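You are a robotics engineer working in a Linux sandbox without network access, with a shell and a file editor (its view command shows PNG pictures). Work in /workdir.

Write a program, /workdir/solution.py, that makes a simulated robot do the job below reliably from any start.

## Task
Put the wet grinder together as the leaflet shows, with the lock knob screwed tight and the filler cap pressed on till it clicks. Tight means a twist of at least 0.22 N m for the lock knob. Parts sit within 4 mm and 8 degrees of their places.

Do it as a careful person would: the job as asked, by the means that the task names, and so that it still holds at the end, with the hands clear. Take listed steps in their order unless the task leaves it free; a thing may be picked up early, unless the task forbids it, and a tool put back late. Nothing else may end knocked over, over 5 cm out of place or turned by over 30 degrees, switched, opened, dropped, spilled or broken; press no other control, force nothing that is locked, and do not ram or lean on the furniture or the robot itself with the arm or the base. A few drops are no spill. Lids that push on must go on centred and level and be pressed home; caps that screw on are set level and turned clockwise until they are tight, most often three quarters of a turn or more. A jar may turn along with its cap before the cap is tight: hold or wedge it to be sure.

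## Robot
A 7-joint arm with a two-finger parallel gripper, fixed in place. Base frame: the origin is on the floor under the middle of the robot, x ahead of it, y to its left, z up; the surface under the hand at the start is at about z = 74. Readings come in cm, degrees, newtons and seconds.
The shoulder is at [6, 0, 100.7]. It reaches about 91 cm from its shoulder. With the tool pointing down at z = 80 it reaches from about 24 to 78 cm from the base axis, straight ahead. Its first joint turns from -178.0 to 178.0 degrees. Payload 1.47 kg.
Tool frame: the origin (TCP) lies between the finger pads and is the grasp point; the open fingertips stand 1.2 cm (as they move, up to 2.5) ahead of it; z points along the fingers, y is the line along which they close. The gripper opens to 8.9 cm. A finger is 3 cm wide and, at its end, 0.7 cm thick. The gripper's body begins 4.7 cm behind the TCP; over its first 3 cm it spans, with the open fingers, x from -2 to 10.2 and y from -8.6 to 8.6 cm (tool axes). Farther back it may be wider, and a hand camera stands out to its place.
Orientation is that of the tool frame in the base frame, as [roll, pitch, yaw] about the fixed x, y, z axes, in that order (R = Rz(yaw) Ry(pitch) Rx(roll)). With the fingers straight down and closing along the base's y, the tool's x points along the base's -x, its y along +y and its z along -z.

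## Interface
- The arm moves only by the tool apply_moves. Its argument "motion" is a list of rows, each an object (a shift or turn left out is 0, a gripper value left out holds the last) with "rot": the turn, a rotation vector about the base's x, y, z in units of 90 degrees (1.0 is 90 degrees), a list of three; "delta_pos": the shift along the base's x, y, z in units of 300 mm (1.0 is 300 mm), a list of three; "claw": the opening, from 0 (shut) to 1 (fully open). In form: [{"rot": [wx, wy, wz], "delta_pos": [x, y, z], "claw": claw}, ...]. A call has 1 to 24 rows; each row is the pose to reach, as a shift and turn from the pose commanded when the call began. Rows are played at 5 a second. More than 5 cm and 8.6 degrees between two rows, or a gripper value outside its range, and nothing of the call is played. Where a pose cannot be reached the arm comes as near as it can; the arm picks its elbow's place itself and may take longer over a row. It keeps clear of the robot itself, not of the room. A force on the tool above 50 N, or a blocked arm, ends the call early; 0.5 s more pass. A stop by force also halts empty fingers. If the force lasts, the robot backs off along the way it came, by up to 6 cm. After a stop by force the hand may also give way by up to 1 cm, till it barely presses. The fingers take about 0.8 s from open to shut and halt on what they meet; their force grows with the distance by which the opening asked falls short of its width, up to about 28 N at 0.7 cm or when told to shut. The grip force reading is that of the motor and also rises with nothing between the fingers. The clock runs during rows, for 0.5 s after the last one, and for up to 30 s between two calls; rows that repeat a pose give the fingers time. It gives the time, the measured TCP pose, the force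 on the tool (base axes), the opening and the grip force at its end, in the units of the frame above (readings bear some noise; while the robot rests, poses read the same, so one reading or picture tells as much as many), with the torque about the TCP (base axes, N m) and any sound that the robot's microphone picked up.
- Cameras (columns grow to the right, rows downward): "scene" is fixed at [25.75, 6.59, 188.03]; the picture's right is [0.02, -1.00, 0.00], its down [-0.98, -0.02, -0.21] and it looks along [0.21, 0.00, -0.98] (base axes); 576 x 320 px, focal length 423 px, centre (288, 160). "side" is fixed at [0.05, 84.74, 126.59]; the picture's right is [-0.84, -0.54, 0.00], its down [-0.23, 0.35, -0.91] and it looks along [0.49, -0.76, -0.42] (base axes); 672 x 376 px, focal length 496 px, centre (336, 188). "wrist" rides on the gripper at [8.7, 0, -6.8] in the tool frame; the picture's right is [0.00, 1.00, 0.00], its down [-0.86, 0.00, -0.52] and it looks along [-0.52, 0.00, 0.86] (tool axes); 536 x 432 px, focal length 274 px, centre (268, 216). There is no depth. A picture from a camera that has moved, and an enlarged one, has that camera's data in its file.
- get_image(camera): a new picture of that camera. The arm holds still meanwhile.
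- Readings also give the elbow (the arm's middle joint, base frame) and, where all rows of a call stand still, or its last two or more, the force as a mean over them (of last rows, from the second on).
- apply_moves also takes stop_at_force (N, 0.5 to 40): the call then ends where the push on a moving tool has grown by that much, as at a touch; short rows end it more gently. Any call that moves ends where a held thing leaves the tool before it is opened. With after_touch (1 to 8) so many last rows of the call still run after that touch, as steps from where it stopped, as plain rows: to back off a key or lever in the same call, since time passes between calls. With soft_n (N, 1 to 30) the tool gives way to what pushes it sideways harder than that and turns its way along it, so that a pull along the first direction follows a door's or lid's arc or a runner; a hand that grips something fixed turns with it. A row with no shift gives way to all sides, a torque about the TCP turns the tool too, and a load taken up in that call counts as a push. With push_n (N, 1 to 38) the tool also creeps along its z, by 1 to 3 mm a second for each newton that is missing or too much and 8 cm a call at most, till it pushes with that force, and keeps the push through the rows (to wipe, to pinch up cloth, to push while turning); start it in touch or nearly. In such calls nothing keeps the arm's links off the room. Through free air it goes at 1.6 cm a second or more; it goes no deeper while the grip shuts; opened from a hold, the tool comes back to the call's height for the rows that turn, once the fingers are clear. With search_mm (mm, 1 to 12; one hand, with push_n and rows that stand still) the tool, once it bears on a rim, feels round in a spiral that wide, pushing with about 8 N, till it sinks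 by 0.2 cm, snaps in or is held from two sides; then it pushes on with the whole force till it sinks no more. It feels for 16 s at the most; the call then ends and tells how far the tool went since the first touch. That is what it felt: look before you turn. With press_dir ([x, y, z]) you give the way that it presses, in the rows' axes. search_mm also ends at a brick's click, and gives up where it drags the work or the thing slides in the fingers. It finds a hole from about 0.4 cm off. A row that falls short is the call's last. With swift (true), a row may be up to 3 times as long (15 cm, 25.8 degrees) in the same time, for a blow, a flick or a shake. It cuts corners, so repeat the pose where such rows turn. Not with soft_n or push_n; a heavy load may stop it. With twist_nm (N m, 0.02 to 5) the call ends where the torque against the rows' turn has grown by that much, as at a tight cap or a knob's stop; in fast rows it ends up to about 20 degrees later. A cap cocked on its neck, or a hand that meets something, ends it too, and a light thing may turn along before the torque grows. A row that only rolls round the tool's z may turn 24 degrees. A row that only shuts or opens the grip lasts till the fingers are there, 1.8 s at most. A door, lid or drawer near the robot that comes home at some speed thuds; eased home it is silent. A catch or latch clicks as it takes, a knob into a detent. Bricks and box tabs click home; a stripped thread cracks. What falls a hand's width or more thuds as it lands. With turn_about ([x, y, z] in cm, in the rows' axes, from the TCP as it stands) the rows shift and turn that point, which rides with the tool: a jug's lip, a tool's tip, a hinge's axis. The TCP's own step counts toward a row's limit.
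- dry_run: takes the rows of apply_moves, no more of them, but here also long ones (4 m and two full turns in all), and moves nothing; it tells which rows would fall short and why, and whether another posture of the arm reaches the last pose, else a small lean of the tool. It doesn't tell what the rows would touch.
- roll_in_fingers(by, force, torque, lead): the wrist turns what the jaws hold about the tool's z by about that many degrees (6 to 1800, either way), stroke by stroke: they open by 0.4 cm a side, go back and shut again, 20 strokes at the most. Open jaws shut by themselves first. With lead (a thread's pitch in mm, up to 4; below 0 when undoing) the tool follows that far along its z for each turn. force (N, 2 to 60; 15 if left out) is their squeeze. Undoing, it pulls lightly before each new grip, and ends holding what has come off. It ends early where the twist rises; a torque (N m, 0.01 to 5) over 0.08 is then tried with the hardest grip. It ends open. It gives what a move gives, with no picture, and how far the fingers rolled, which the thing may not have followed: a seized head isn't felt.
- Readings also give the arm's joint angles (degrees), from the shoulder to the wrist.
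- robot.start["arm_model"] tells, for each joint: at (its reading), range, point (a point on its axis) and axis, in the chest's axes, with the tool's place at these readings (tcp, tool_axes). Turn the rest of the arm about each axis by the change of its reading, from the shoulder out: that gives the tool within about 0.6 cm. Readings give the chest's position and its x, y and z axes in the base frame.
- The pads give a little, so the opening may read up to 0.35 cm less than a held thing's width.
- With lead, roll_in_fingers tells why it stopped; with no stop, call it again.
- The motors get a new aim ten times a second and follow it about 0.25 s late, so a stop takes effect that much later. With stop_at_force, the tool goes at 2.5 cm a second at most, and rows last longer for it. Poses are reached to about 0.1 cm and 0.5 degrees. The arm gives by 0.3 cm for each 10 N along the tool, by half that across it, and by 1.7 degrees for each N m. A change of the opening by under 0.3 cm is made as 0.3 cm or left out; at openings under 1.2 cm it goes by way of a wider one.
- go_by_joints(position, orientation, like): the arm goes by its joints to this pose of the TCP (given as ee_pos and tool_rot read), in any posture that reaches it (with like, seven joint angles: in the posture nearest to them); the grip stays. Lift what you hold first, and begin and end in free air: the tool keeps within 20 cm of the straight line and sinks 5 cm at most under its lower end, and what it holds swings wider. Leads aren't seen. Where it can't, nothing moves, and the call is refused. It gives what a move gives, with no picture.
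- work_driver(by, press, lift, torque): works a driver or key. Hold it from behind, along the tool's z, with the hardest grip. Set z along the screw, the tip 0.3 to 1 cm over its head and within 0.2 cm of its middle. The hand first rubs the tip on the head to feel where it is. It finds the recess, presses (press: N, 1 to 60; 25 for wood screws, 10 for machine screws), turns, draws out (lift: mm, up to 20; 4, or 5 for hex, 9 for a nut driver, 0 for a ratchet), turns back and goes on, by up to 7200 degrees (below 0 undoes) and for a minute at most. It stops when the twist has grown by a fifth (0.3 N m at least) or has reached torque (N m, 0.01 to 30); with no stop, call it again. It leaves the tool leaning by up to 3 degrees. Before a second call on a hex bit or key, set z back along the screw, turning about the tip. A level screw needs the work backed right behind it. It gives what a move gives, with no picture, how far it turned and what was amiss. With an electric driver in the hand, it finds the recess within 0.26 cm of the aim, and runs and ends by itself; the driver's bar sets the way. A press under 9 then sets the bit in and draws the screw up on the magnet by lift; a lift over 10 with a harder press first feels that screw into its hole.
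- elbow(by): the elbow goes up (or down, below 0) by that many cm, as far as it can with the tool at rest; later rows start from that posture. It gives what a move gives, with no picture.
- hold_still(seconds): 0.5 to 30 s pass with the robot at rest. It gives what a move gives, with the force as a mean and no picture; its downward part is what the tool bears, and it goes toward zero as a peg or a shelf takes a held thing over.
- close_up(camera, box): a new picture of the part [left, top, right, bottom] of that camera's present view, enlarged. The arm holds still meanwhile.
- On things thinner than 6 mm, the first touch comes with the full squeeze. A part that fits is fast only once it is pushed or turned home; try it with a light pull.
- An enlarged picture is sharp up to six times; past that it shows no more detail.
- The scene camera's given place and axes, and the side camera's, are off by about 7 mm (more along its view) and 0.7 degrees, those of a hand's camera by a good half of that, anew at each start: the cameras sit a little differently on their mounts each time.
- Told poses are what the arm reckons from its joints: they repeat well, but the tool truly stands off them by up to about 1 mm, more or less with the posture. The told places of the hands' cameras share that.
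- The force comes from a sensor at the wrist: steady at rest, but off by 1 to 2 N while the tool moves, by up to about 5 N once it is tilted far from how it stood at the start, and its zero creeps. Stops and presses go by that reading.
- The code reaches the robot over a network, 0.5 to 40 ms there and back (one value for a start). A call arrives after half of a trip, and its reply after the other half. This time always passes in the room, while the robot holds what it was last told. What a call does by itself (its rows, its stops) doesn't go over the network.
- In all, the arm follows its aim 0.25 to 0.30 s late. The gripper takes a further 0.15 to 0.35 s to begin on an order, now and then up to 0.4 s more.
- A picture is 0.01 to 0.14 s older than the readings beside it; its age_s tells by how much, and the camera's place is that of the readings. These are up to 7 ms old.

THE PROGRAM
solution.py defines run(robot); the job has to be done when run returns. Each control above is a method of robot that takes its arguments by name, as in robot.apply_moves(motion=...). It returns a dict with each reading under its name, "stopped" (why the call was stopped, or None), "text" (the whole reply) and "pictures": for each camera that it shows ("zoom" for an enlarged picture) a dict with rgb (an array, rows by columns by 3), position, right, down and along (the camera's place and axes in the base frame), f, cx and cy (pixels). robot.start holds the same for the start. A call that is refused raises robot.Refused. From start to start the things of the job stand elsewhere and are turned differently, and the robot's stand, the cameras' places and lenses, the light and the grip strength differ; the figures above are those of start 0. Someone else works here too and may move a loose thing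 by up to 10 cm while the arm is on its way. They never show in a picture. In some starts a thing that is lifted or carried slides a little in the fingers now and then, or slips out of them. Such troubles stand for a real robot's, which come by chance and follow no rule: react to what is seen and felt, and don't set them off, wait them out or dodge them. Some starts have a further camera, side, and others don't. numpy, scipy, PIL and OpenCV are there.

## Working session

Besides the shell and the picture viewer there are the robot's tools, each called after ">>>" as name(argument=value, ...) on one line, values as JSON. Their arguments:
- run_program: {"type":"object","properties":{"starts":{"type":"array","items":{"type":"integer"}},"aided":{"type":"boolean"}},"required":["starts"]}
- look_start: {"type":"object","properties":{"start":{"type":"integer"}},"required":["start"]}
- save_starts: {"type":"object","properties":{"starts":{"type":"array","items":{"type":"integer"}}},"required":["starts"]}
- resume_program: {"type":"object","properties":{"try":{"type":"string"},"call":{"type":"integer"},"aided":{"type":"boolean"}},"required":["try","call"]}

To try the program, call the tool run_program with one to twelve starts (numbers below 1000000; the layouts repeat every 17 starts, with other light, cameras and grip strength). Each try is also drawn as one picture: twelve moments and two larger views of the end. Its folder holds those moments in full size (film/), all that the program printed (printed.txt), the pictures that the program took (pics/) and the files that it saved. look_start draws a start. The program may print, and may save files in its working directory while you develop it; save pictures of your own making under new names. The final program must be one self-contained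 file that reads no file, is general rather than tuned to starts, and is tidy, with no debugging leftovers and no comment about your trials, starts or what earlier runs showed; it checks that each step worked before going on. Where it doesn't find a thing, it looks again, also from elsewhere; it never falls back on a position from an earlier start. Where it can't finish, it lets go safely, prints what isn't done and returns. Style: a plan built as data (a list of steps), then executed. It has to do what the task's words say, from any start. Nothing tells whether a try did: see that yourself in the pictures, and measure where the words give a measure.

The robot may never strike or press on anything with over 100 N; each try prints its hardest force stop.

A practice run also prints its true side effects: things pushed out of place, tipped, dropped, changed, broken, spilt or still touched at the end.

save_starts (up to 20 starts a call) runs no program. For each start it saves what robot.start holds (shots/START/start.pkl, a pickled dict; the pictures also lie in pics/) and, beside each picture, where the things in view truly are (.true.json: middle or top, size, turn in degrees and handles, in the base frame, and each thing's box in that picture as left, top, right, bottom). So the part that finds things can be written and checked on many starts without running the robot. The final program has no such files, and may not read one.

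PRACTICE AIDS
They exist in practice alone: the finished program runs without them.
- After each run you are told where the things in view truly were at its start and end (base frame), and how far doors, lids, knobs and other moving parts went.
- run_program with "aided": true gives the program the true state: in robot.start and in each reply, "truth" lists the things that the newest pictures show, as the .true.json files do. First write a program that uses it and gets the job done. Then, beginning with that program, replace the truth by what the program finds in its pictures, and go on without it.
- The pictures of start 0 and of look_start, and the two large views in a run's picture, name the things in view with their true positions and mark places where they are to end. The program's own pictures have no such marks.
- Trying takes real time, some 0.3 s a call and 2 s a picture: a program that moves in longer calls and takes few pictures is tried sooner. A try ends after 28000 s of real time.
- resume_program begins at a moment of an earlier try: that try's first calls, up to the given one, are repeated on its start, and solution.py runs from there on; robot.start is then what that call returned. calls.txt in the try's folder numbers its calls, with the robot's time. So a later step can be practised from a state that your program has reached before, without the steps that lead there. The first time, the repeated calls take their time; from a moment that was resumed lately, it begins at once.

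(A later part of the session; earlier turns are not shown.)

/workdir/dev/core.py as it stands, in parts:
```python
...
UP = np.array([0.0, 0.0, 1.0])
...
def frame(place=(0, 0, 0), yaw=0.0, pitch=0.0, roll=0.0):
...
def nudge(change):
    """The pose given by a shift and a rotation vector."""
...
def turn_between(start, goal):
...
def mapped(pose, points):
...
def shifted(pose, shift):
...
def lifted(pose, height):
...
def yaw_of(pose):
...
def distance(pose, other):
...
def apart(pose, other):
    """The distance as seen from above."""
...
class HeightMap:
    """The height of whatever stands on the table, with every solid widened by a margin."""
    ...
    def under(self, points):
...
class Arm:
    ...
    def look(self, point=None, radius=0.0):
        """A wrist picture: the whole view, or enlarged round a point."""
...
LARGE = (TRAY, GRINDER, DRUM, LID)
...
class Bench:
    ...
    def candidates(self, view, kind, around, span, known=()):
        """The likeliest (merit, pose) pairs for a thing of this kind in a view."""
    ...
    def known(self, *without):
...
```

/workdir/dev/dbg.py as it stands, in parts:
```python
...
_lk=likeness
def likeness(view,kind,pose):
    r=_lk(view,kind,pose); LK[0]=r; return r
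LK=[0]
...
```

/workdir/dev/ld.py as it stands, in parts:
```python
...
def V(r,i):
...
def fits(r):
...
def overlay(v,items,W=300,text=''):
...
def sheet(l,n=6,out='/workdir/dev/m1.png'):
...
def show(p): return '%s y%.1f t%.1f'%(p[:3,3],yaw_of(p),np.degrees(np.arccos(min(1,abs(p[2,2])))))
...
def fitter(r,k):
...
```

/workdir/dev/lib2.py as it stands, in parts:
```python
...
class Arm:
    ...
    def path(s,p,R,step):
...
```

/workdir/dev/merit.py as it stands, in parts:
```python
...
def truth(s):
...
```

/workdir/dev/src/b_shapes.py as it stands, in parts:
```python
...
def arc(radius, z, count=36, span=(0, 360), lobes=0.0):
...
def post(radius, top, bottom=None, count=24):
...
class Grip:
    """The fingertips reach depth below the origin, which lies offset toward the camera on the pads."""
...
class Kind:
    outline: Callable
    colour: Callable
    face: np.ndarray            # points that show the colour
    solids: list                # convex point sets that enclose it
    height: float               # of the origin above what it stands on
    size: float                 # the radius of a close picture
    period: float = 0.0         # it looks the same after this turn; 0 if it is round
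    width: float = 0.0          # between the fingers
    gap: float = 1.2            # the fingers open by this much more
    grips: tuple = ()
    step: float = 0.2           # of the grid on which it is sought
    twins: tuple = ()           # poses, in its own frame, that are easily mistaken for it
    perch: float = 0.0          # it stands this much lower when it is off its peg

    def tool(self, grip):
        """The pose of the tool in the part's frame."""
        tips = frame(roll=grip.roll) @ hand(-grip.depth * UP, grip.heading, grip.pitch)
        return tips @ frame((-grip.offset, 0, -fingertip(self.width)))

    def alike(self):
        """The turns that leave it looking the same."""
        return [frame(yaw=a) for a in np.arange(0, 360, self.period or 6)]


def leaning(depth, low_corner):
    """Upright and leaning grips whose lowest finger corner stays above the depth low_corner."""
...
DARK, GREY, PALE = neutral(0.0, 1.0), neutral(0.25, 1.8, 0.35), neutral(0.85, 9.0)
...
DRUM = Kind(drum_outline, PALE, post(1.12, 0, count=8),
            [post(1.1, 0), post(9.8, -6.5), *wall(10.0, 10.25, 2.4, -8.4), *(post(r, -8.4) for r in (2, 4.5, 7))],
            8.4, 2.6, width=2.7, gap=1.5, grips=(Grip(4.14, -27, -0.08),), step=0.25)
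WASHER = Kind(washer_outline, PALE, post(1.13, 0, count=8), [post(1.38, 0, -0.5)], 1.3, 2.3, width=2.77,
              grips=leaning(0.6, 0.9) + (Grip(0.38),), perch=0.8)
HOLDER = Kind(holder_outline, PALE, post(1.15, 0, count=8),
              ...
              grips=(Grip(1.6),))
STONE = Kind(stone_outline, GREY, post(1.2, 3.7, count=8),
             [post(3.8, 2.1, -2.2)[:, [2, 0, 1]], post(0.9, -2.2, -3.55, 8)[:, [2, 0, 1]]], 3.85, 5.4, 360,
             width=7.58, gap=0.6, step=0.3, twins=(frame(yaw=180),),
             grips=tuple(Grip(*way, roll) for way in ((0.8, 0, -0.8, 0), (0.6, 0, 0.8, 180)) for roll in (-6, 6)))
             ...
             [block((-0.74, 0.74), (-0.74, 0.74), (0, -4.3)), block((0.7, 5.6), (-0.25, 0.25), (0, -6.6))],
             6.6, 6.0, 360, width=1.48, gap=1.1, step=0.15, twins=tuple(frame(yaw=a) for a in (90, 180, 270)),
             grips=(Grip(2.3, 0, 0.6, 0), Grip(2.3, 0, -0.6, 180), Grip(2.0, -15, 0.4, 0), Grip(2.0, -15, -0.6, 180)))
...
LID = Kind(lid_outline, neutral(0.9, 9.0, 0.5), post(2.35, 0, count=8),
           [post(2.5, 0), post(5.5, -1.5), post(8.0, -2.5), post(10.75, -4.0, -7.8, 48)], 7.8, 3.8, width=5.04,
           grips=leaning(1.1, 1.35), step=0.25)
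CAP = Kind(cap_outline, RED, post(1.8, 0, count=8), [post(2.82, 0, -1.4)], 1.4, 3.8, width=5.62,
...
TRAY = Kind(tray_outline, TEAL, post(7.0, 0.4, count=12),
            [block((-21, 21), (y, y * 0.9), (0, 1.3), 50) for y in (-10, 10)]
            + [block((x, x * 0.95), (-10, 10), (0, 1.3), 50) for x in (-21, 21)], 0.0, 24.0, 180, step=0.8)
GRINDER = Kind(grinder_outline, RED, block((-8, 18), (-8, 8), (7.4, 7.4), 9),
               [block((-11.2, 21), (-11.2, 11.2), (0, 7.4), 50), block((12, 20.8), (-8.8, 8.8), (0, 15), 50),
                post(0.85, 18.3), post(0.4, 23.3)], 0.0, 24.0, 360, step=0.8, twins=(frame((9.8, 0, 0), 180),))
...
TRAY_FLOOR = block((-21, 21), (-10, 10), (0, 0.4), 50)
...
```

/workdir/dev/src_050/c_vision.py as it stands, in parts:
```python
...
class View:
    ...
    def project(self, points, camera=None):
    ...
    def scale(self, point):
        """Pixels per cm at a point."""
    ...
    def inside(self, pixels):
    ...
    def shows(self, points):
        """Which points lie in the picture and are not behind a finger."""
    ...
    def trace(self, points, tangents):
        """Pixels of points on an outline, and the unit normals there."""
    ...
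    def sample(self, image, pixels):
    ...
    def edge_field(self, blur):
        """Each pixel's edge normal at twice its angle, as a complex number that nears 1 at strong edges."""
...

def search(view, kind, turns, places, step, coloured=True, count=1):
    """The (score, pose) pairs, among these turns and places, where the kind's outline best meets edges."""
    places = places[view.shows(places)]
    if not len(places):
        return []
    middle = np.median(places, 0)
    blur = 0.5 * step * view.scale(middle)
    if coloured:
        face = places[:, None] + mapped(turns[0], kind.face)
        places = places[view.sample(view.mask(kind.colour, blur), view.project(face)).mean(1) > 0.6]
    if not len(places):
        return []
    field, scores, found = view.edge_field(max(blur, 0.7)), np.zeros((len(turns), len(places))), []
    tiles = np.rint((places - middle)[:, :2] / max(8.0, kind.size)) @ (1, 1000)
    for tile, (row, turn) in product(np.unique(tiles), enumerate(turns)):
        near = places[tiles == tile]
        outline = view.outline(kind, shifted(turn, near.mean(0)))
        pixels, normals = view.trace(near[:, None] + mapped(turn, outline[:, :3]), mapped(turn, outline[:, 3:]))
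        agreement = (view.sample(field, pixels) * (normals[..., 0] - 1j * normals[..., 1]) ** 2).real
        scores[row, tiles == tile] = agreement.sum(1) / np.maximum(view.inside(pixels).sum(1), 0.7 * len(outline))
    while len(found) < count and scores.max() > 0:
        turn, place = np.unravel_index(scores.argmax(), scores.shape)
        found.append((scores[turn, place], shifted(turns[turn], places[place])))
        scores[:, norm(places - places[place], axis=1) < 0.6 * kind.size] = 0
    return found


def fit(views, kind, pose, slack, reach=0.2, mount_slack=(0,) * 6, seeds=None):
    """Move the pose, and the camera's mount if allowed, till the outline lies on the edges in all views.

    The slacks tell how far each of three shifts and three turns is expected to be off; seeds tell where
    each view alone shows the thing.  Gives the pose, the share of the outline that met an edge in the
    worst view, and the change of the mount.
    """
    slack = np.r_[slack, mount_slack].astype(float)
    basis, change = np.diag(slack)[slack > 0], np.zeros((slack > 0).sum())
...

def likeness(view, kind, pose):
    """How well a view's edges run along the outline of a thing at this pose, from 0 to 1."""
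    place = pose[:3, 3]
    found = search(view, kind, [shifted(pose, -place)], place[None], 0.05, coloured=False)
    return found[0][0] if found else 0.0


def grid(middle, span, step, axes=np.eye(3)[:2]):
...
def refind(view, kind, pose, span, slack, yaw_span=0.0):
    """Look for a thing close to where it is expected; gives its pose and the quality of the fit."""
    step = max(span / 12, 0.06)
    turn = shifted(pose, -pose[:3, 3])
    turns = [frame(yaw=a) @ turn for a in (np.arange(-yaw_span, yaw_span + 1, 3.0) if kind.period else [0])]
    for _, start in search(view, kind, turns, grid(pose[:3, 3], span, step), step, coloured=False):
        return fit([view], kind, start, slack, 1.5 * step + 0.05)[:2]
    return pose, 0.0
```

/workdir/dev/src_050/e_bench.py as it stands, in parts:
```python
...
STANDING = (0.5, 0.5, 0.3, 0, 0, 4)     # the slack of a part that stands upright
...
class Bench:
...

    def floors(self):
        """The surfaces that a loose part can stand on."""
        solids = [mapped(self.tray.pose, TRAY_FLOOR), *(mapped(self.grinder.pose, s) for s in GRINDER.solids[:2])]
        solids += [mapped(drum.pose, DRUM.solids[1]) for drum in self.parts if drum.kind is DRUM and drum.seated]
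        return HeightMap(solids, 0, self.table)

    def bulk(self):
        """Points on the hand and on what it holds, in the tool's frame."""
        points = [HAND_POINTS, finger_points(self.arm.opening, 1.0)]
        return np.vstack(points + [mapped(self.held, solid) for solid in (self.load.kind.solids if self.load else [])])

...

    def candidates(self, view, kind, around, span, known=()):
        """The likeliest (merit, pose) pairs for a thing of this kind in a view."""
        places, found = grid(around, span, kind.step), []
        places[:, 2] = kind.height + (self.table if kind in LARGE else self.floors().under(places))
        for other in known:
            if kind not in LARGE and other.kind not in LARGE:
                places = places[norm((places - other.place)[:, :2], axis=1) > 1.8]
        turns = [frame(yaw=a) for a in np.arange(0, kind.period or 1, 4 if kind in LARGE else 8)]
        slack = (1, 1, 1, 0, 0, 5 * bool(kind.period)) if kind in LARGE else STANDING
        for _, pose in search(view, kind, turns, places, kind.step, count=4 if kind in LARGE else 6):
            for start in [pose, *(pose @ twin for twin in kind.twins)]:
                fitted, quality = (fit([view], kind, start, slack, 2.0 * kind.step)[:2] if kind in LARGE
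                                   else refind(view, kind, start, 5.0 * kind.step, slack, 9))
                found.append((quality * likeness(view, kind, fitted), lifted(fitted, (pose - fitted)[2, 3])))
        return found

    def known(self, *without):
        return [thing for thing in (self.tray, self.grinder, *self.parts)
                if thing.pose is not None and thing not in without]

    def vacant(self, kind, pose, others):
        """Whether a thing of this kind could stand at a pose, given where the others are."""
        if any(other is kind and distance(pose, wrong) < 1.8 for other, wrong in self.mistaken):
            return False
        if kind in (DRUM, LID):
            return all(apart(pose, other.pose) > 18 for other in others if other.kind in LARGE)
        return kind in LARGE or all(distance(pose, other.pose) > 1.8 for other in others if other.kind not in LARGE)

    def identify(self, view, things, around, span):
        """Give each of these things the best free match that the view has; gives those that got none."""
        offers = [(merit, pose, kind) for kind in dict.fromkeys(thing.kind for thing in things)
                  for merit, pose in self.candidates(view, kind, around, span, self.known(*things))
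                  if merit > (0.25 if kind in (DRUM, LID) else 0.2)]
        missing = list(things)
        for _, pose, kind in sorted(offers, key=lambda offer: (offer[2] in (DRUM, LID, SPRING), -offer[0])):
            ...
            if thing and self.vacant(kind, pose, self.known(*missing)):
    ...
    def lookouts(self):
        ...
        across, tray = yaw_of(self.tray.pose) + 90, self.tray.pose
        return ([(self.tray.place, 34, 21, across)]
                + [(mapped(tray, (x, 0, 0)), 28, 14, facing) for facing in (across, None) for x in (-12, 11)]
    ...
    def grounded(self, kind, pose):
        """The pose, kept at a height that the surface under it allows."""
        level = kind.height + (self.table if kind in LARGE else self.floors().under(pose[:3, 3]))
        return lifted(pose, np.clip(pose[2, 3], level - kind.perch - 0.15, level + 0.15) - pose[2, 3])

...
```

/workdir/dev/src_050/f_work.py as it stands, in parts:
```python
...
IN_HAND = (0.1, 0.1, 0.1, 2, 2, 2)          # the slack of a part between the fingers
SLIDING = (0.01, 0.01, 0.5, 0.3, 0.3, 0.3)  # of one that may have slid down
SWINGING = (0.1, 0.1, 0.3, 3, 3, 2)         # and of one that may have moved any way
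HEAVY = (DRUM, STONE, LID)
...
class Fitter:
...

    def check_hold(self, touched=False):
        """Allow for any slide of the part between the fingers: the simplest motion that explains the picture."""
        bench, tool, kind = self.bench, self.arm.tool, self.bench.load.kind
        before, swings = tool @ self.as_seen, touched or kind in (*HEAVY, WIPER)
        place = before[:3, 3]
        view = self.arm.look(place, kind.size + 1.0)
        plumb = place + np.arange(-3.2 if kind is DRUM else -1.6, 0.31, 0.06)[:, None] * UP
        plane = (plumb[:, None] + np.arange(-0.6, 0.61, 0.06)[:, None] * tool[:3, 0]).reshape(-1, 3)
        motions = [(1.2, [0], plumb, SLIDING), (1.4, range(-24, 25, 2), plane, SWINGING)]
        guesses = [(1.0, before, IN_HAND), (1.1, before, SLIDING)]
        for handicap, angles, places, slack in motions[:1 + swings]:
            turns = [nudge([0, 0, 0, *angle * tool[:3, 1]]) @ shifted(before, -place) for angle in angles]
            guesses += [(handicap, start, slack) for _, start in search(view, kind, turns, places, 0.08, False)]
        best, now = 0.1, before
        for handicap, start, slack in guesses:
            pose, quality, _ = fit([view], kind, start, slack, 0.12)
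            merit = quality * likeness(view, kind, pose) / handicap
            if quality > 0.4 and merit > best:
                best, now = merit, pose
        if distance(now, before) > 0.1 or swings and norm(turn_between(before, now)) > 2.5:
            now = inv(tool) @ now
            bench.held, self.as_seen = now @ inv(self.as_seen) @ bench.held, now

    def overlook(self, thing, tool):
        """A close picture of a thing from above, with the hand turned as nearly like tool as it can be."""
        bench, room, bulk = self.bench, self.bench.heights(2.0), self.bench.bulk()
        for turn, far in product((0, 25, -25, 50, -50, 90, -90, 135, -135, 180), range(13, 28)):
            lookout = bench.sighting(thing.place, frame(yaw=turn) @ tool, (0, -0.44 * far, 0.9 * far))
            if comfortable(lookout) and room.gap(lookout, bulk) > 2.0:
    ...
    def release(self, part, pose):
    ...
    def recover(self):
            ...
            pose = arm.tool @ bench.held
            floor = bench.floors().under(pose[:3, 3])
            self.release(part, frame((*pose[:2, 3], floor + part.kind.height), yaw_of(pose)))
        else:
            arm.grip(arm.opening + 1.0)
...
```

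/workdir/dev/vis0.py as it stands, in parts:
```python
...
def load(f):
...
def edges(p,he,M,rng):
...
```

View /workdir/dev/m1.png

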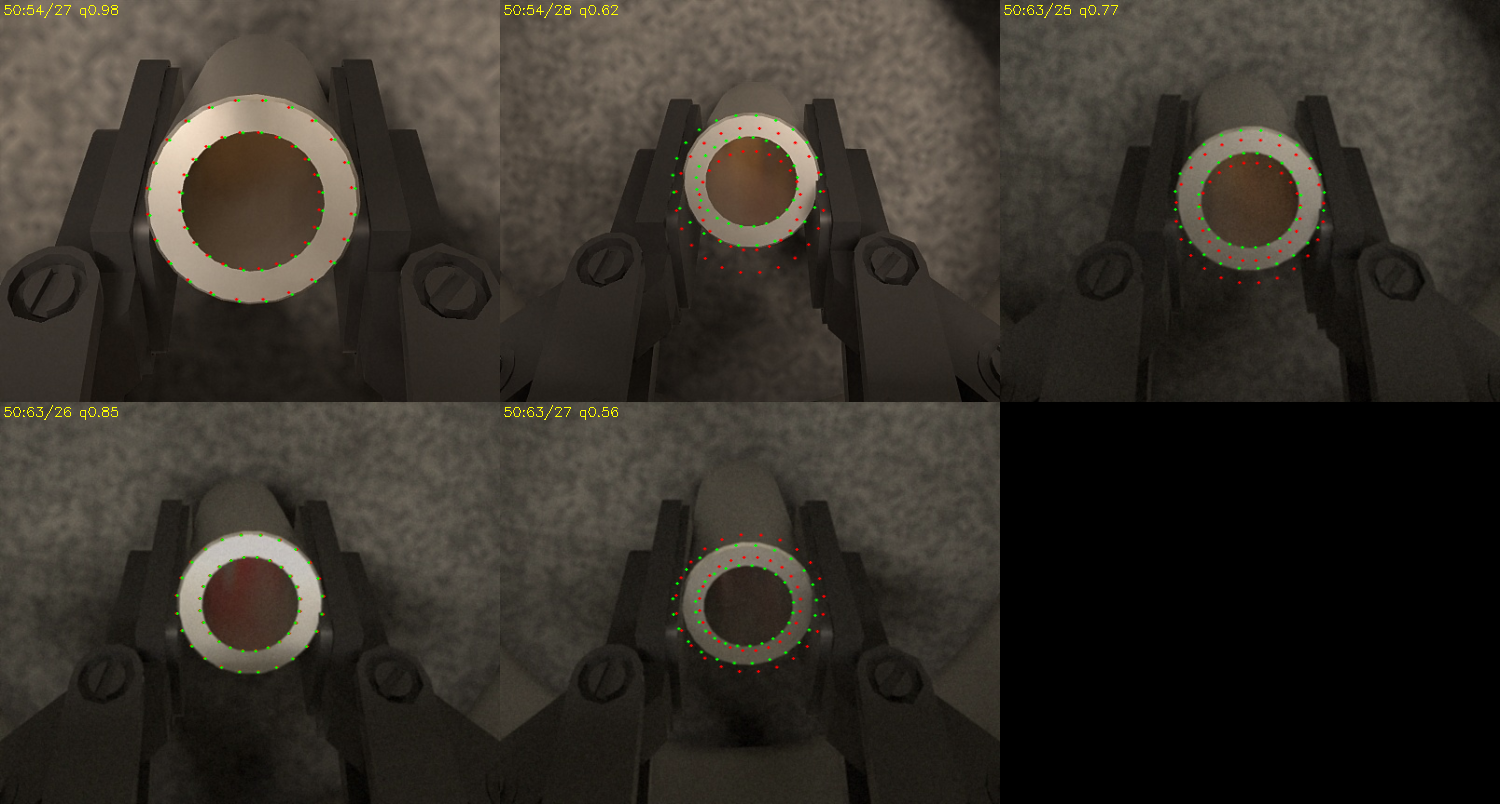

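```bash
cd /workdir/dev; grep "   fit" ../runs/050_start56/log.txt | awk '{q=substr($NF,2); if (q>0.55) print}' | cut -c1-110 | head -40; ./lg.sh 50:64 "STEP 6" "! transfer" 1 | cut -c1-150 | head -30; grep -A12 "STEP 5" ../runs/050_start64/log.txt | head -0; python - <<'E'
from ld import *
for k in (4,5,6):
    f=fitter('50:64',k); print(k,[(t.name,show(t.pose)) for t in f.bench.parts if t.kind is STONE])
E
```

```text
   fit GRINDER [1] [35.17 30.44 74.83] y45.5 t0.0 d [-0.43  0.04  0.83] q0.83
   fit GRINDER [1] [42.75 38.05 73.38] y-134.4 t0.0 d [ 0.59  0.37 -0.62] q0.70
   fit TRAY [1] [62.76 17.59 74.54] y45.0 t0.0 d [-0.04 -0.01  0.54] q1.00
   fit TRAY [1] [72.67 27.5  74.55] y45.1 t0.0 d [-0.53 -0.5   0.55] q0.73
   fit TRAY [2] [58.95 18.06 75.34] y45.0 t0.0 d [-1.57 -0.12  1.34] q0.95
   fit TRAY [2] [69.77 28.85 75.35] y44.8 t0.0 d [-1.14  0.28  1.35] q0.79
   fit GRINDER [2] [32.96 30.83 74.04] y45.0 t0.0 d [-0.36 -0.14  0.04] q0.71
   fit GRINDER [2] [40.55 38.47 73.18] y-135.0 t0.0 d [ 0.18  0.69 -0.82] q0.63
   fit DRUM [2] [15.33 47.36 81.75] y0.0 t0.0 d [-0.24  0.13 -0.65] q0.78
   fit LID [2] [31.04 68.03 81.3 ] y0.0 t0.0 d [-0.02  0.3  -0.5 ] q0.74
   fit TRAY [3] [59.89 17.71 73.82] y44.8 t0.0 d [ 0.14  0.44 -0.18] q1.00
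   fit GRINDER [4] [32.95 30.84 74.11] y45.5 t0.0 d [ 0.27 -0.51  0.11] q0.68
   fit GRINDER [4] [39.77 37.69 73.38] y-135.0 t0.0 d [ 0.03 -0.47 -0.62] q0.58
   fit STUD [5] [32.92 30.9  97.3 ] y45.5 t0.0 d [-0.03 -0.04 -0.  ] q1.00
   fit STUD [6] [32.92 30.9  97.3 ] y45.5 t0.0 d [-0. -0.  0.] q1.00
   fit STUD [7] [32.88 30.95 97.3 ] y45.5 t0.0 d [-0.04  0.05 -0.  ] q0.97
   fit STUD [8] [32.88 30.88 97.3 ] y45.5 t0.0 d [-0.03 -0.04  0.  ] q1.00
STEP 6 place second stone robot
> transfer second stone second stone
> locate second stone
 406.0 4 [55.27,7.03,101.39] [179.9,-0.4,-86.8] F [-0.4,-0.3,0.1] M [0.05,-0.08,0.01] w 8.21 0.0 
 409.0 12 [32.1,-2.11,101.3] [179.9,-18.1,-76.9] F [-0.4,-0.6,0.5] M [0.14,-0.06,0.03] w 8.21 0.0 
 411.0 7 [32.13,-2.14,87.88] [179.9,-18.1,-76.9] F [-0.4,-0.4,0.5] M [0.09,-0.08,0.05] w 8.21 0.0 
> find
 417.4 9 [32.1,-2.16,104.87] [179.9,-18.1,-76.8] F [-0.5,-0.6,0.5] M [0.13,-0.09,0.04] w 8.21 0.0 
! locate there is no place to look from lk 0.27
! transfer there is no place to look from lk 0.27
4 [('first stone', '[ 44.5  -19.14  78.25] y-92.2 t0.0'), ('second stone', '[33.57 -8.41 77.88] y93.4 t0.0')]
5 [('first stone', '[ 44.5  -19.14  78.25] y-92.2 t0.0'), ('second stone', '[33.57 -8.41 77.88] y93.4 t0.0')]
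6 [('first stone', '[55.19  7.78 88.33] y92.9 t6.0'), ('second stone', '[33.57 -8.41 77.88] y93.4 t0.0')]
```

```bash
cd /workdir/dev; cat > t22.py <<'E'
from merit import *
l=[]
for r in sys.argv[1:]:
    F=fits(r); i=[x for x in F if x[0]=='STONE'][0][1][0]; v=V(r,i); b=fitter(r,0).bench
    C=b.candidates(v,STONE,b.tray.place,27,[t for t in b.known() if t.kind in LARGE])
    for m,p in sorted(C,key=lambda x:-x[0])[:6]: print('%.2f'%m,show(p))
    print(truth(int(r.split(':')[1]))['STONE'])
    l.append(overlay(v,[(STONE,p,(0,255,0)) for m,p in C if m>0.12],750,r))
sheet(l,2)
E
python t22.py 50:64 49:47
```

```text
0.29 [ 44.47 -19.13  78.25] y-92.6 t0.0
0.22 [ 44.   -28.47  78.25] y-93.1 t0.0
0.15 [ 44.38 -17.94  78.25] y83.3 t0.0
0.15 [ 44.12 -28.37  78.25] y87.7 t0.0
0.13 [ 61.31 -19.52  78.25] y-90.0 t0.0
0.11 [ 57.42 -18.08  78.25] y88.6 t0.0
[(array([ 44.48, -19.15,  78.2 ]), -92.0), (array([ 44.08, -28.45,  78.2 ]), -92.0)]
0.28 [ 44.52 -19.1   78.25] y-95.3 t0.0
0.19 [ 44.58 -19.12  78.25] y88.9 t0.0
0.17 [ 56.98 -18.05  78.25] y85.9 t0.0
0.12 [ 61.57 -18.28  78.25] y84.9 t0.0
0.12 [ 61.48 -19.65  78.25] y-91.5 t0.0
0.12 [ 46.01 -28.36  78.25] y93.1 t0.0
[(array([ 44.48, -19.15,  78.2 ]), -92.0), (array([ 44.08, -28.45,  78.2 ]), -92.0)]
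```

View /workdir/dev/m1.png

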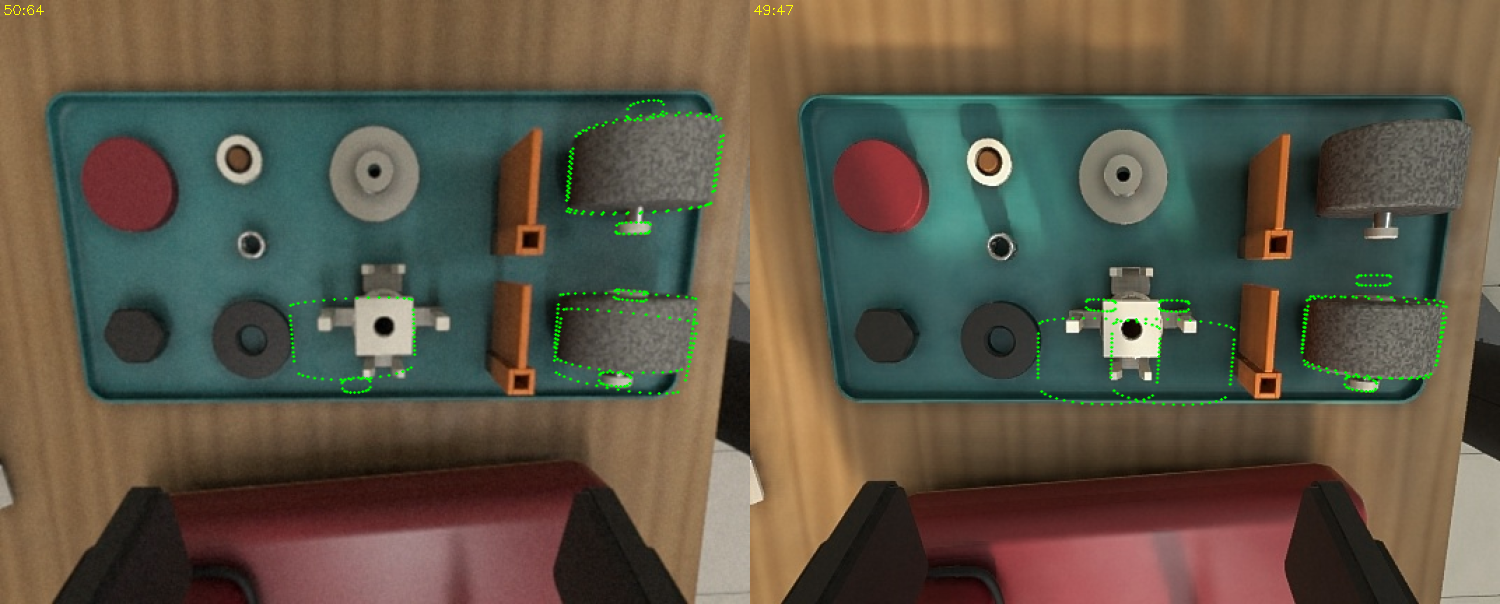

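```bash
cd /workdir/dev; python - <<'E'
def sub(p,*pairs):
    s=open(p).read()
    for old,new in pairs:
        assert s.count(old)==1,(p,old,s.count(old)); s=s.replace(old,new)
    open(p,'w').write(s)
open('ed.py','w').write('''def sub(p,*pairs):
    p='/workdir/dev/src/'+p; s=open(p).read()
    for old,new in pairs:
        assert s.count(old)==1,(p,old,s.count(old)); s=s.replace(old,new)
    open(p,'w').write(s)
def between(p,a,b,new):
    p='/workdir/dev/src/'+p; s=open(p).read(); i=s.index(a); j=s.index(b,i) if b else len(s); open(p,'w').write(s[:i]+new+s[j:])
''')
from ed import *
between('c_vision.py','def search(','def fit(','''def search(view, kind, turns, places, step, coloured=False, count=1):
    """The (score, pose) pairs, among these turns and places, where the kind's outline best meets edges."""
    def colour_share(turn, places):
        if not coloured:
            return np.ones(len(places))
        return view.sample(mask, view.project(places[:, None] + mapped(turn, kind.face))).mean(1)

    places = places[view.shows(places)]
    if not len(places):
        return []
    middle = np.median(places, 0)
    blur = 0.5 * step * view.scale(middle)
    field, mask = view.edge_field(max(blur, 0.7)), coloured and view.mask(kind.colour, blur)
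    places = places[colour_share(turns[0], places) > 0.55]
    scores, found = np.zeros((len(turns), len(places))), []
    tiles = np.rint((places - middle)[:, :2] / max(8.0, kind.size)) @ (1, 1000)
    for tile, (row, turn) in product(np.unique(tiles), enumerate(turns)):
        near = places[tiles == tile]
        outline = view.outline(kind, shifted(turn, near.mean(0)))
        pixels, normals = view.trace(near[:, None] + mapped(turn, outline[:, :3]), mapped(turn, outline[:, 3:]))
        agreement = (view.sample(field, pixels) * (normals[..., 0] - 1j * normals[..., 1]) ** 2).real.sum(1)
        shown = np.maximum(view.inside(pixels).sum(1), 0.7 * len(outline))
        scores[row, tiles == tile] = agreement / shown * colour_share(turn, near) ** 2
    while len(found) < count and scores.max(initial=0) > 0:
        turn, place = np.unravel_index(scores.argmax(), scores.shape)
        found.append((scores[turn, place], shifted(turns[turn], places[place])))
        scores[:, norm(places - places[place], axis=1) < 0.6 * kind.size] = 0
    return found


''')
sub('c_vision.py',("def likeness(view, kind, pose):","def likeness(view, kind, pose, coloured=False):"),("place[None], 0.05, coloured=False)","place[None], 0.05, coloured)"),("grid(pose[:3, 3], span, step), step, coloured=False)","grid(pose[:3, 3], span, step), step)"))
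sub('b_shapes.py',("""    perch: float = 0.0          # it stands this much lower when it is off its peg
""","""    perch: float = 0.0          # it stands this much lower when it is off its peg
    least: float = 0.2          # the merit below which a match is taken for chance
    swings: bool = False        # its weight hangs beside the grip
"""),
("grips=(Grip(4.14, -27, -0.08),), step=0.25)","grips=(Grip(4.14, -27, -0.08),), step=0.25, least=0.38)"),
("(Grip(0.38),), perch=0.8)","(Grip(0.38),), perch=0.8, least=0.3)"),
("grips=leaning(1.1, 1.35), step=0.25)","grips=leaning(1.1, 1.35), step=0.25, least=0.25)"),
("STONE = Kind(stone_outline, GREY, post(1.2, 3.7, count=8),","STONE = Kind(stone_outline, GREY, post(3.8, -1.6, 1.6, 14)[:, [2, 0, 1]][[1, 2, 3, 4, 5, 15, 16, 17, 18, 19]],"),
("width=7.58, gap=0.6, step=0.3, twins=(frame(yaw=180),),","width=7.58, gap=0.6, step=0.3, twins=(frame(yaw=180),), least=0.14, swings=True,"),
("width=1.48, gap=1.1, step=0.15, twins=tuple(frame(yaw=a) for a in (90, 180, 270)),","width=1.48, gap=1.1, step=0.15, swings=True,\n             twins=tuple(frame(yaw=a) for a in (90, 180, 270)),"),
)
sub('b_shapes.py',("post(3.8, -1.6, 1.6, 14)[:, [2, 0, 1]][[1, 2, 3, 4, 5, 15, 16, 17, 18, 19]]","np.vstack([arc(3.8, end, 6, (30, 150)) for end in (-1.6, 0, 1.6)])[:, [2, 0, 1]]"))
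between('e_bench.py','    def candidates(','    def known(','''    def candidates(self, view, kind, around, span, known=()):
        """The likeliest (merit, pose) pairs for a thing of this kind in a view."""
        places, found, large = grid(around, span, kind.step), [], kind in LARGE
        places[:, 2] = self.level(kind, places)
        for other in known:
            if not large and other.kind not in LARGE:
                places = places[norm((places - other.place)[:, :2], axis=1) > 1.8]
        turns = [frame(yaw=a) for a in np.arange(0, kind.period or 1, 4 if large else 8)]
        for _, pose in search(view, kind, turns, places, kind.step, True, 4 if large else 6):
            for start in [pose, *(pose @ twin for twin in kind.twins)]:
                if large:
                    fitted, merit, _ = fit([view], kind, start, (1, 1, 1, 0, 0, 5 * bool(kind.period)), 2 * kind.step)
                else:
                    fitted, merit = refind(view, kind, start, 5 * kind.step, STANDING, 9)
                    merit *= 1.0 if (abs(inv(self.tray.pose) @ fitted)[:2, 3] < (21, 10)).all() else 0.75
                merit *= likeness(view, kind, fitted, coloured=kind is STONE)
                found.append((merit, lifted(fitted, (pose - fitted)[2, 3])))
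        return found

''')
sub('e_bench.py',("""                  if merit > (0.25 if kind in (DRUM, LID) else 0.2)]""","""                  if merit > kind.least]"""),
("""            return all(apart(pose, other.pose) > 18 for other in others if other.kind in LARGE)
""","""            return all(apart(pose, other.pose) > (18 if other.kind in (DRUM, LID) else 10)
                       for other in others if other.kind in LARGE and not other.seated)
"""),
("""        level = kind.height + (self.table if kind in LARGE else self.floors().under(pose[:3, 3]))
""","""        level = self.level(kind, pose[:3, 3])
"""),
)
between('e_bench.py','    def floors(','    def bulk(','''    def level(self, kind, places):
        """How high the origin of a loose thing is when it stands at these places."""
        if kind in (TRAY, GRINDER) or self.spindle.pose is None:
            return kind.height + self.table
        solids = [mapped(self.tray.pose, TRAY_FLOOR), *(mapped(self.grinder.pose, s) for s in GRINDER.solids[:2])]
        solids += [mapped(drum.pose, DRUM.solids[1]) for drum in self.parts if drum.kind is DRUM and drum.seated]
        return kind.height + HeightMap(solids, 0, self.table).under(places)

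''')
sub('f_work.py',("""            floor = bench.floors().under(pose[:3, 3])
            self.release(part, frame((*pose[:2, 3], floor + part.kind.height), yaw_of(pose)))
""","""            self.release(part, frame((*pose[:2, 3], bench.level(part.kind, pose[:3, 3])), yaw_of(pose)))
"""))
E
sed -i 's/^def likeness(view,kind,pose):/def likeness(view,kind,pose,coloured=False):/; s/r=_lk(view,kind,pose)/r=_lk(view,kind,pose,coloured)/' dbg.py; python build.py dbg.py; python t22.py 50:64 49:47; (python t18.py 48 > /tmp/n48.txt & python t18.py 49 > /tmp/n49.txt; wait); cat /tmp/n48.txt /tmp/n49.txt
```

```text
0.31 [ 44.5  -19.17  78.25] y-92.1 t0.0
0.22 [ 44.   -28.47  78.25] y-93.1 t0.0
0.15 [ 44.12 -28.37  78.25] y87.7 t0.0
0.11 [ 44.41 -17.95  78.25] y83.1 t0.0
0.08 [ 45.38 -24.42  78.25] y-91.1 t0.0
0.06 [ 64.98 -19.64  78.25] y86.7 t0.0
[(array([ 44.48, -19.15,  78.2 ]), -92.0), (array([ 44.08, -28.45,  78.2 ]), -92.0)]
0.30 [ 44.16 -28.41  78.25] y-92.7 t0.0
0.28 [ 44.52 -19.1   78.25] y-95.3 t0.0
0.19 [ 44.58 -19.12  78.25] y88.9 t0.0
0.17 [ 44.16 -28.35  78.25] y87.1 t0.0
0.06 [ 47.01 -28.58  78.25] y-1.8 t0.0
0.05 [ 65.05 -19.39  78.25] y-97.0 t0.0
[(array([ 44.48, -19.15,  78.2 ]), -92.0), (array([ 44.08, -28.45,  78.2 ]), -92.0)]
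ring 11 med 0.46 low [(0.42, 0.06, '48:29'), (0.43, 0.07, '48:26'), (0.43, 0.09, '48:30')] false [0.09, 0.1, 0.11]
washer 11 med 0.76 low [(0.66, 0.26, '48:26'), (0.68, 0.23, '48:29'), (0.69, 0.26, '48:30')] false [0.26, 0.26, 0.27]
holder 11 med 0.75 low [(0.63, 0.04, '48:29'), (0.69, 0.08, '48:30'), (0.69, 0.09, '48:26')] false [0.08, 0.09, 0.09]
plate 11 med 0.65 low [(0.49, 0.06, '48:29'), (0.5, 0.07, '48:26'), (0.58, 0.07, '48:31')] false [0.08, 0.09, 0.1]
spring 11 med 0.48 low [(0.37, 0.52, '48:29'), (0.42, 0.39, '48:21'), (0.44, 0.53, '48:31')] false [0.53, 0.53, 0.55]
knob 11 med 0.32 low [(0.28, 0.11, '48:26'), (0.29, 0.08, '48:30'), (0.29, 0.09, '48:31')] false [0.09, 0.11, 0.12]
cap 11 med 0.55 low [(0.5, 0.02, '48:29'), (0.52, 0.01, '48:22'), (0.53, 0.04, '48:36')] false [0.02, 0.03, 0.04]
tray 11 med 0.39 low [(0.14, 0.15, '48:33'), (0.34, 0.14, '48:29'), (0.36, 0.47, '48:21')] false [0.25, 0.32, 0.47]
grinder 11 med 0.37 low [(0.15, 0.03, '48:26'), (0.17, 0.08, '48:32'), (0.21, 0.05, '48:22')] false [0.17, 0.17, 0.18]
drum 9 med 0.67 low [(0.59, 0.21, '48:29'), (0.64, 0.24, '48:30'), (0.66, 0.25, '48:22')] false [0.27, 0.3, 0.31]
lid 8 med 0.60 low [(0.45, 0.2, '48:29'), (0.57, 0.2, '48:21'), (0.58, 0.19, '48:30')] false [0.2, 0.21, 0.21]
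stone 20 med 0.27 low [(0.09, 0.09, '48:26'), (0.12, 0.04, '48:30'), (0.12, 0.09, '48:32')] false [0.09, 0.09, 0.09]
wiper 20 med 0.69 low [(0.59, 0.11, '48:29'), (0.6, 0.11, '48:36'), (0.61, 0.15, '48:26')] false [0.14, 0.15, 0.15]
ring 12 med 0.46 low [(0.41, 0.07, '49:31'), (0.43, 0.07, '49:47'), (0.43, 0.09, '49:53')] false [0.09, 0.09, 0.1]
washer 12 med 0.77 low [(0.69, 0.21, '49:40'), (0.72, 0.28, '49:31'), (0.76, 0.23, '49:28')] false [0.27, 0.28, 0.28]
holder 12 med 0.77 low [(0.66, 0.06, '49:40'), (0.72, 0.08, '49:53'), (0.73, 0.06, '49:31')] false [0.07, 0.08, 0.1]
stone 24 med 0.30 low [(0.17, 0.06, '49:47'), (0.21, 0.08, '49:40'), (0.24, 0.08, '49:53')] false [0.1, 0.11, 0.11]
wiper 24 med 0.70 low [(0.62, 0.1, '49:21'), (0.62, 0.11, '49:42'), (0.63, 0.11, '49:28')] false [0.16, 0.16, 0.16]
plate 12 med 0.66 low [(0.52, 0.09, '49:40'), (0.54, 0.06, '49:31'), (0.6, 0.07, '49:53')] false [0.09, 0.1, 0.12]
spring 12 med 0.49 low [(0.37, 0.53, '49:46'), (0.4, 0.55, '49:31'), (0.41, 0.54, '49:53')] false [0.55, 0.55, 0.56]
knob 12 med 0.29 low [(0.26, 0.09, '49:47'), (0.28, 0.11, '49:46'), (0.29, 0.1, '49:31')] false [0.11, 0.13, 0.14]
cap 12 med 0.56 low [(0.49, 0.04, '49:47'), (0.52, 0.03, '49:35'), (0.54, 0.04, '49:46')] false [0.04, 0.06, 0.08]
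tray 11 med 0.43 low [(0.0, 0.3, '49:28'), (0.33, 0.08, '49:40'), (0.35, 0.39, '49:21')] false [0.29, 0.3, 0.39]
grinder 11 med 0.39 low [(0.0, 0.11, '49:34'), (0.11, 0.09, '49:53'), (0.21, 0.06, '49:46')] false [0.16, 0.17, 0.18]
drum 8 med 0.79 low [(0.55, 0.23, '49:40'), (0.67, 0.31, '49:28'), (0.7, 0.26, '49:31')] false [0.3, 0.31, 0.31]
lid 7 med 0.62 low [(0.31, 0.2, '49:40'), (0.53, 0.19, '49:21'), (0.57, 0.19, '49:53')] false [0.19, 0.2, 0.2]
```

```bash
cd /workdir/dev; python t22.py 48:26 48:30 48:32 | grep -v "^0.0"; python - <<'E'
from merit import *
for run in (48,49,50):
  for d in sorted(glob.glob('/workdir/runs/%03d_*'%run)):
    s=int(d.split('start')[1]); r='%d:%d'%(run,s)
    if not os.path.exists(d+'/state00.pkl'): continue
    i=[x for x in fits(r) if x[0]=='KNOB'][0][1][0]; v=V(r,i)
    H=cv2.cvtColor(v.smooth/255,cv2.COLOR_RGB2HSV); med=np.median(H[...,2])
    for c,a in truth(s)['STONE'][:1]:
        P=mapped(frame(c,a),STONE.face); ok=v.shows(P)
        if ok.sum()<5: continue
        x=v.sample(H[...,1],v.project(P))[ok]; y=v.sample(H[...,2],v.project(P))[ok]/med
        print(r,'s %.2f v %.2f-%.2f'%(np.percentile(x,80),np.percentile(y,15),np.percentile(y,85)),end='; ')
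E
```

```text
0.31 [ 39.55 -14.71  78.25] y-91.2 t0.0
[(array([ 39.49, -14.65,  78.2 ]), -91.0), (array([ 39.39, -23.95,  78.2 ]), -91.0)]
0.26 [ 44.66 -19.15  78.25] y-93.0 t0.0
0.16 [ 44.64 -19.12  78.25] y86.7 t0.0
0.12 [ 44.25 -28.5   78.25] y-92.8 t0.0
[(array([ 44.48, -19.15,  78.2 ]), -92.0), (array([ 44.08, -28.45,  78.2 ]), -92.0)]
0.30 [ 35.57 -15.18  78.25] y-88.7 t0.0
0.18 [ 35.63 -24.51  78.25] y-89.1 t0.0
0.12 [ 35.69 -24.44  78.25] y89.8 t0.0
0.10 [ 35.51 -13.97  78.25] y93.6 t0.0
[(array([ 35.51, -15.15,  78.2 ]), -89.0), (array([ 35.71, -24.45,  78.2 ]), -89.0)]
48:22 s 0.11 v 0.85-1.17; 48:25 s 0.25 v 0.90-1.21; 48:26 s 0.20 v 0.96-1.28; 48:27 s 0.26 v 0.94-1.19; 48:29 s 0.16 v 0.91-1.14; 48:30 s 0.09 v 0.92-1.25; 48:31 s 0.15 v 0.86-1.17; 48:32 s 0.16 v 0.88-1.18; 48:33 s 0.14 v 0.93-1.18; 48:36 s 0.13 v 0.85-1.18; 49:21 s 0.09 v 0.93-1.13; 49:28 s 0.14 v 0.82-1.15; 49:31 s 0.15 v 0.80-1.15; 49:34 s 0.20 v 0.82-1.20; 49:35 s 0.17 v 0.89-1.17; 49:37 s 0.13 v 0.85-1.04; 49:40 s 0.15 v 0.85-1.14; 49:41 s 0.26 v 1.05-1.31; 49:42 s 0.19 v 0.95-1.13; 49:46 s 0.12 v 0.88-1.19; 49:47 s 0.22 v 0.87-1.14; 49:53 s 0.26 v 0.84-1.22; 50:40 s 0.14 v 0.86-1.18; 50:54 s 0.27 v 1.00-1.23; 50:55 s 0.16 v 0.90-1.15; 50:57 s 0.18 v 0.93-1.18; 50:58 s 0.22 v 0.88-1.20; 50:59 s 0.13 v 0.89-1.11; 50:60 s 0.16 v 0.86-1.19; 50:61 s 0.12 v 0.87-1.21; 50:62 s 0.16 v 0.82-1.07; 50:63 s 0.27 v 0.86-1.18; 50:64 s 0.14 v 0.84-1.17; 
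```

```bash
cd /workdir/dev; python - <<'E'
from ed import *
between('f_work.py','    def check_hold(','    def overlook(','''    def check_hold(self, touched=False):
        """Allow for any slide of the part between the fingers: the simplest motion that explains the picture."""
        bench, tool, kind = self.bench, self.arm.tool, self.bench.load.kind
        before, across = tool @ self.as_seen, tool[:3, 1]
        place, rising = before[:3, 3], UP - across[2] * across
        view = self.arm.look(place, kind.size + 1.0)
        plumb = place + np.arange(-3.6 if kind is DRUM else -1.8, 0.31, 0.06)[:, None] * rising
        plane = (plumb[:, None] + np.arange(-0.6, 0.61, 0.06)[:, None] * tool[:3, 0]).reshape(-1, 3)
        motions = [(1.2, [0], plumb, SLIDING)]
        if kind.swings:
            motions.append((1.4, range(-30, 31, 2), plane, SWINGING))
        elif touched or kind in HEAVY:
            motions.append((1.4, [0], plane, SHIFTING))
        guesses = [(1.0, before, IN_HAND), (1.1, before, SLIDING)]
        for handicap, angles, places, slack in motions:
            turns = [nudge([0, 0, 0, *angle * across]) @ shifted(before, -place) for angle in angles]
            guesses += [(handicap, start, slack) for _, start in search(view, kind, turns, places, 0.08)]
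        best, now = 0.1, before
        for handicap, start, slack in guesses:
            pose, quality, _ = fit([view], kind, start, slack, 0.12)
            merit = quality * likeness(view, kind, pose) / handicap
            if quality > 0.4 and merit > best:
                best, now = merit, pose
        if distance(now, before) > 0.1 or kind.swings and norm(turn_between(before, now)) > 2.5:
            now = inv(tool) @ now
            bench.held, self.as_seen = now @ inv(self.as_seen) @ bench.held, now

''')
between('f_work.py','SLIDING =','HEAVY =','''SLIDING = (0.02, 0.02, 0.5, 0.3, 0.3, 0.3)  # of one that may have slid down
SHIFTING = (0.1, 0.1, 0.3, 0.5, 0.5, 0.5)   # or sideways too
SWINGING = (0.1, 0.1, 0.3, 3, 3, 2)         # and of one that may also have turned
''')
sub('e_bench.py',("[(self.tray.place, 34, 21, across)]","[(self.tray.place, 35, 23, across)]"))
E
python build.py dbg.py; T=1 python t15.py 50 DRUM LID STONE WIPER | cut -c1-250; T=1 python t15.py 50 WIPER >/dev/null
```

```text
DRUM 11
   50:40 31  | 32 [-0.19 -0.    0.37] [0. 0. 0.]
   50:54 27  | 28 [-0.42 -0.    0.87] [ 0. -0.  0.]
   50:57 39  | 40 [-0.15 -0.01  0.29] [0. 0. 0.]
   50:58 24  | 25 [-0.05 -0.01  0.09] [ 0. -0.  0.]
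   50:59 25  | 26 [-0.42  0.    0.84] [-0. -0. -0.] | 27 [-0.02 -0.    0.11] [-0.   0.9  0. ]
   50:60 24  | 25 [-0.    0.01  0.23] [-0. -0. -0.] | 27T [-0.45 -0.05  0.02] [0. 0. 0.] | 28T [-0.02  0.02  0.4 ] [0. 0. 0.]
   50:62 27  | 28 [-0.16  0.02  0.33] [-0. -0. -0.] | 29 [0.05 0.   0.19] [0.1 0.6 0.1] | 30T [-0.47 -0.02  0.72] [-0. -0. -0.]
   50:63 24  | 25 [0.   0.01 0.25] [-0.  0. -0.] | 27T [-0.86 -0.    0.69] [0. 0. 0.] | 28T [0.06 0.   0.08] [0.1 0.7 0.1] | 29T [-0.09 -0.01  0.81] [0. 0. 0.]
LID 10
STONE 19
   50:55 64  | 66 [-0.46 -0.    0.21] [0.  1.9 0.2]
   50:57 61  | 63 [-0.46 -0.    0.26] [-0.   3.4 -0.2]
   50:60 48  | 50 [-0.47  0.01  0.36] [-0.   3.5 -0.1]
   50:60 57  | 59 [-0.18  0.01  0.73] [-0.   8.6 -0.1]
WIPER 18
   50:60 72  | 74 [-0.55  0.02  0.34] [-0.3 10.5  0.4]
   50:63 67  | 69 [ 0.19  0.03 -0.04] [-0.3 -1.5 -0.4]
```

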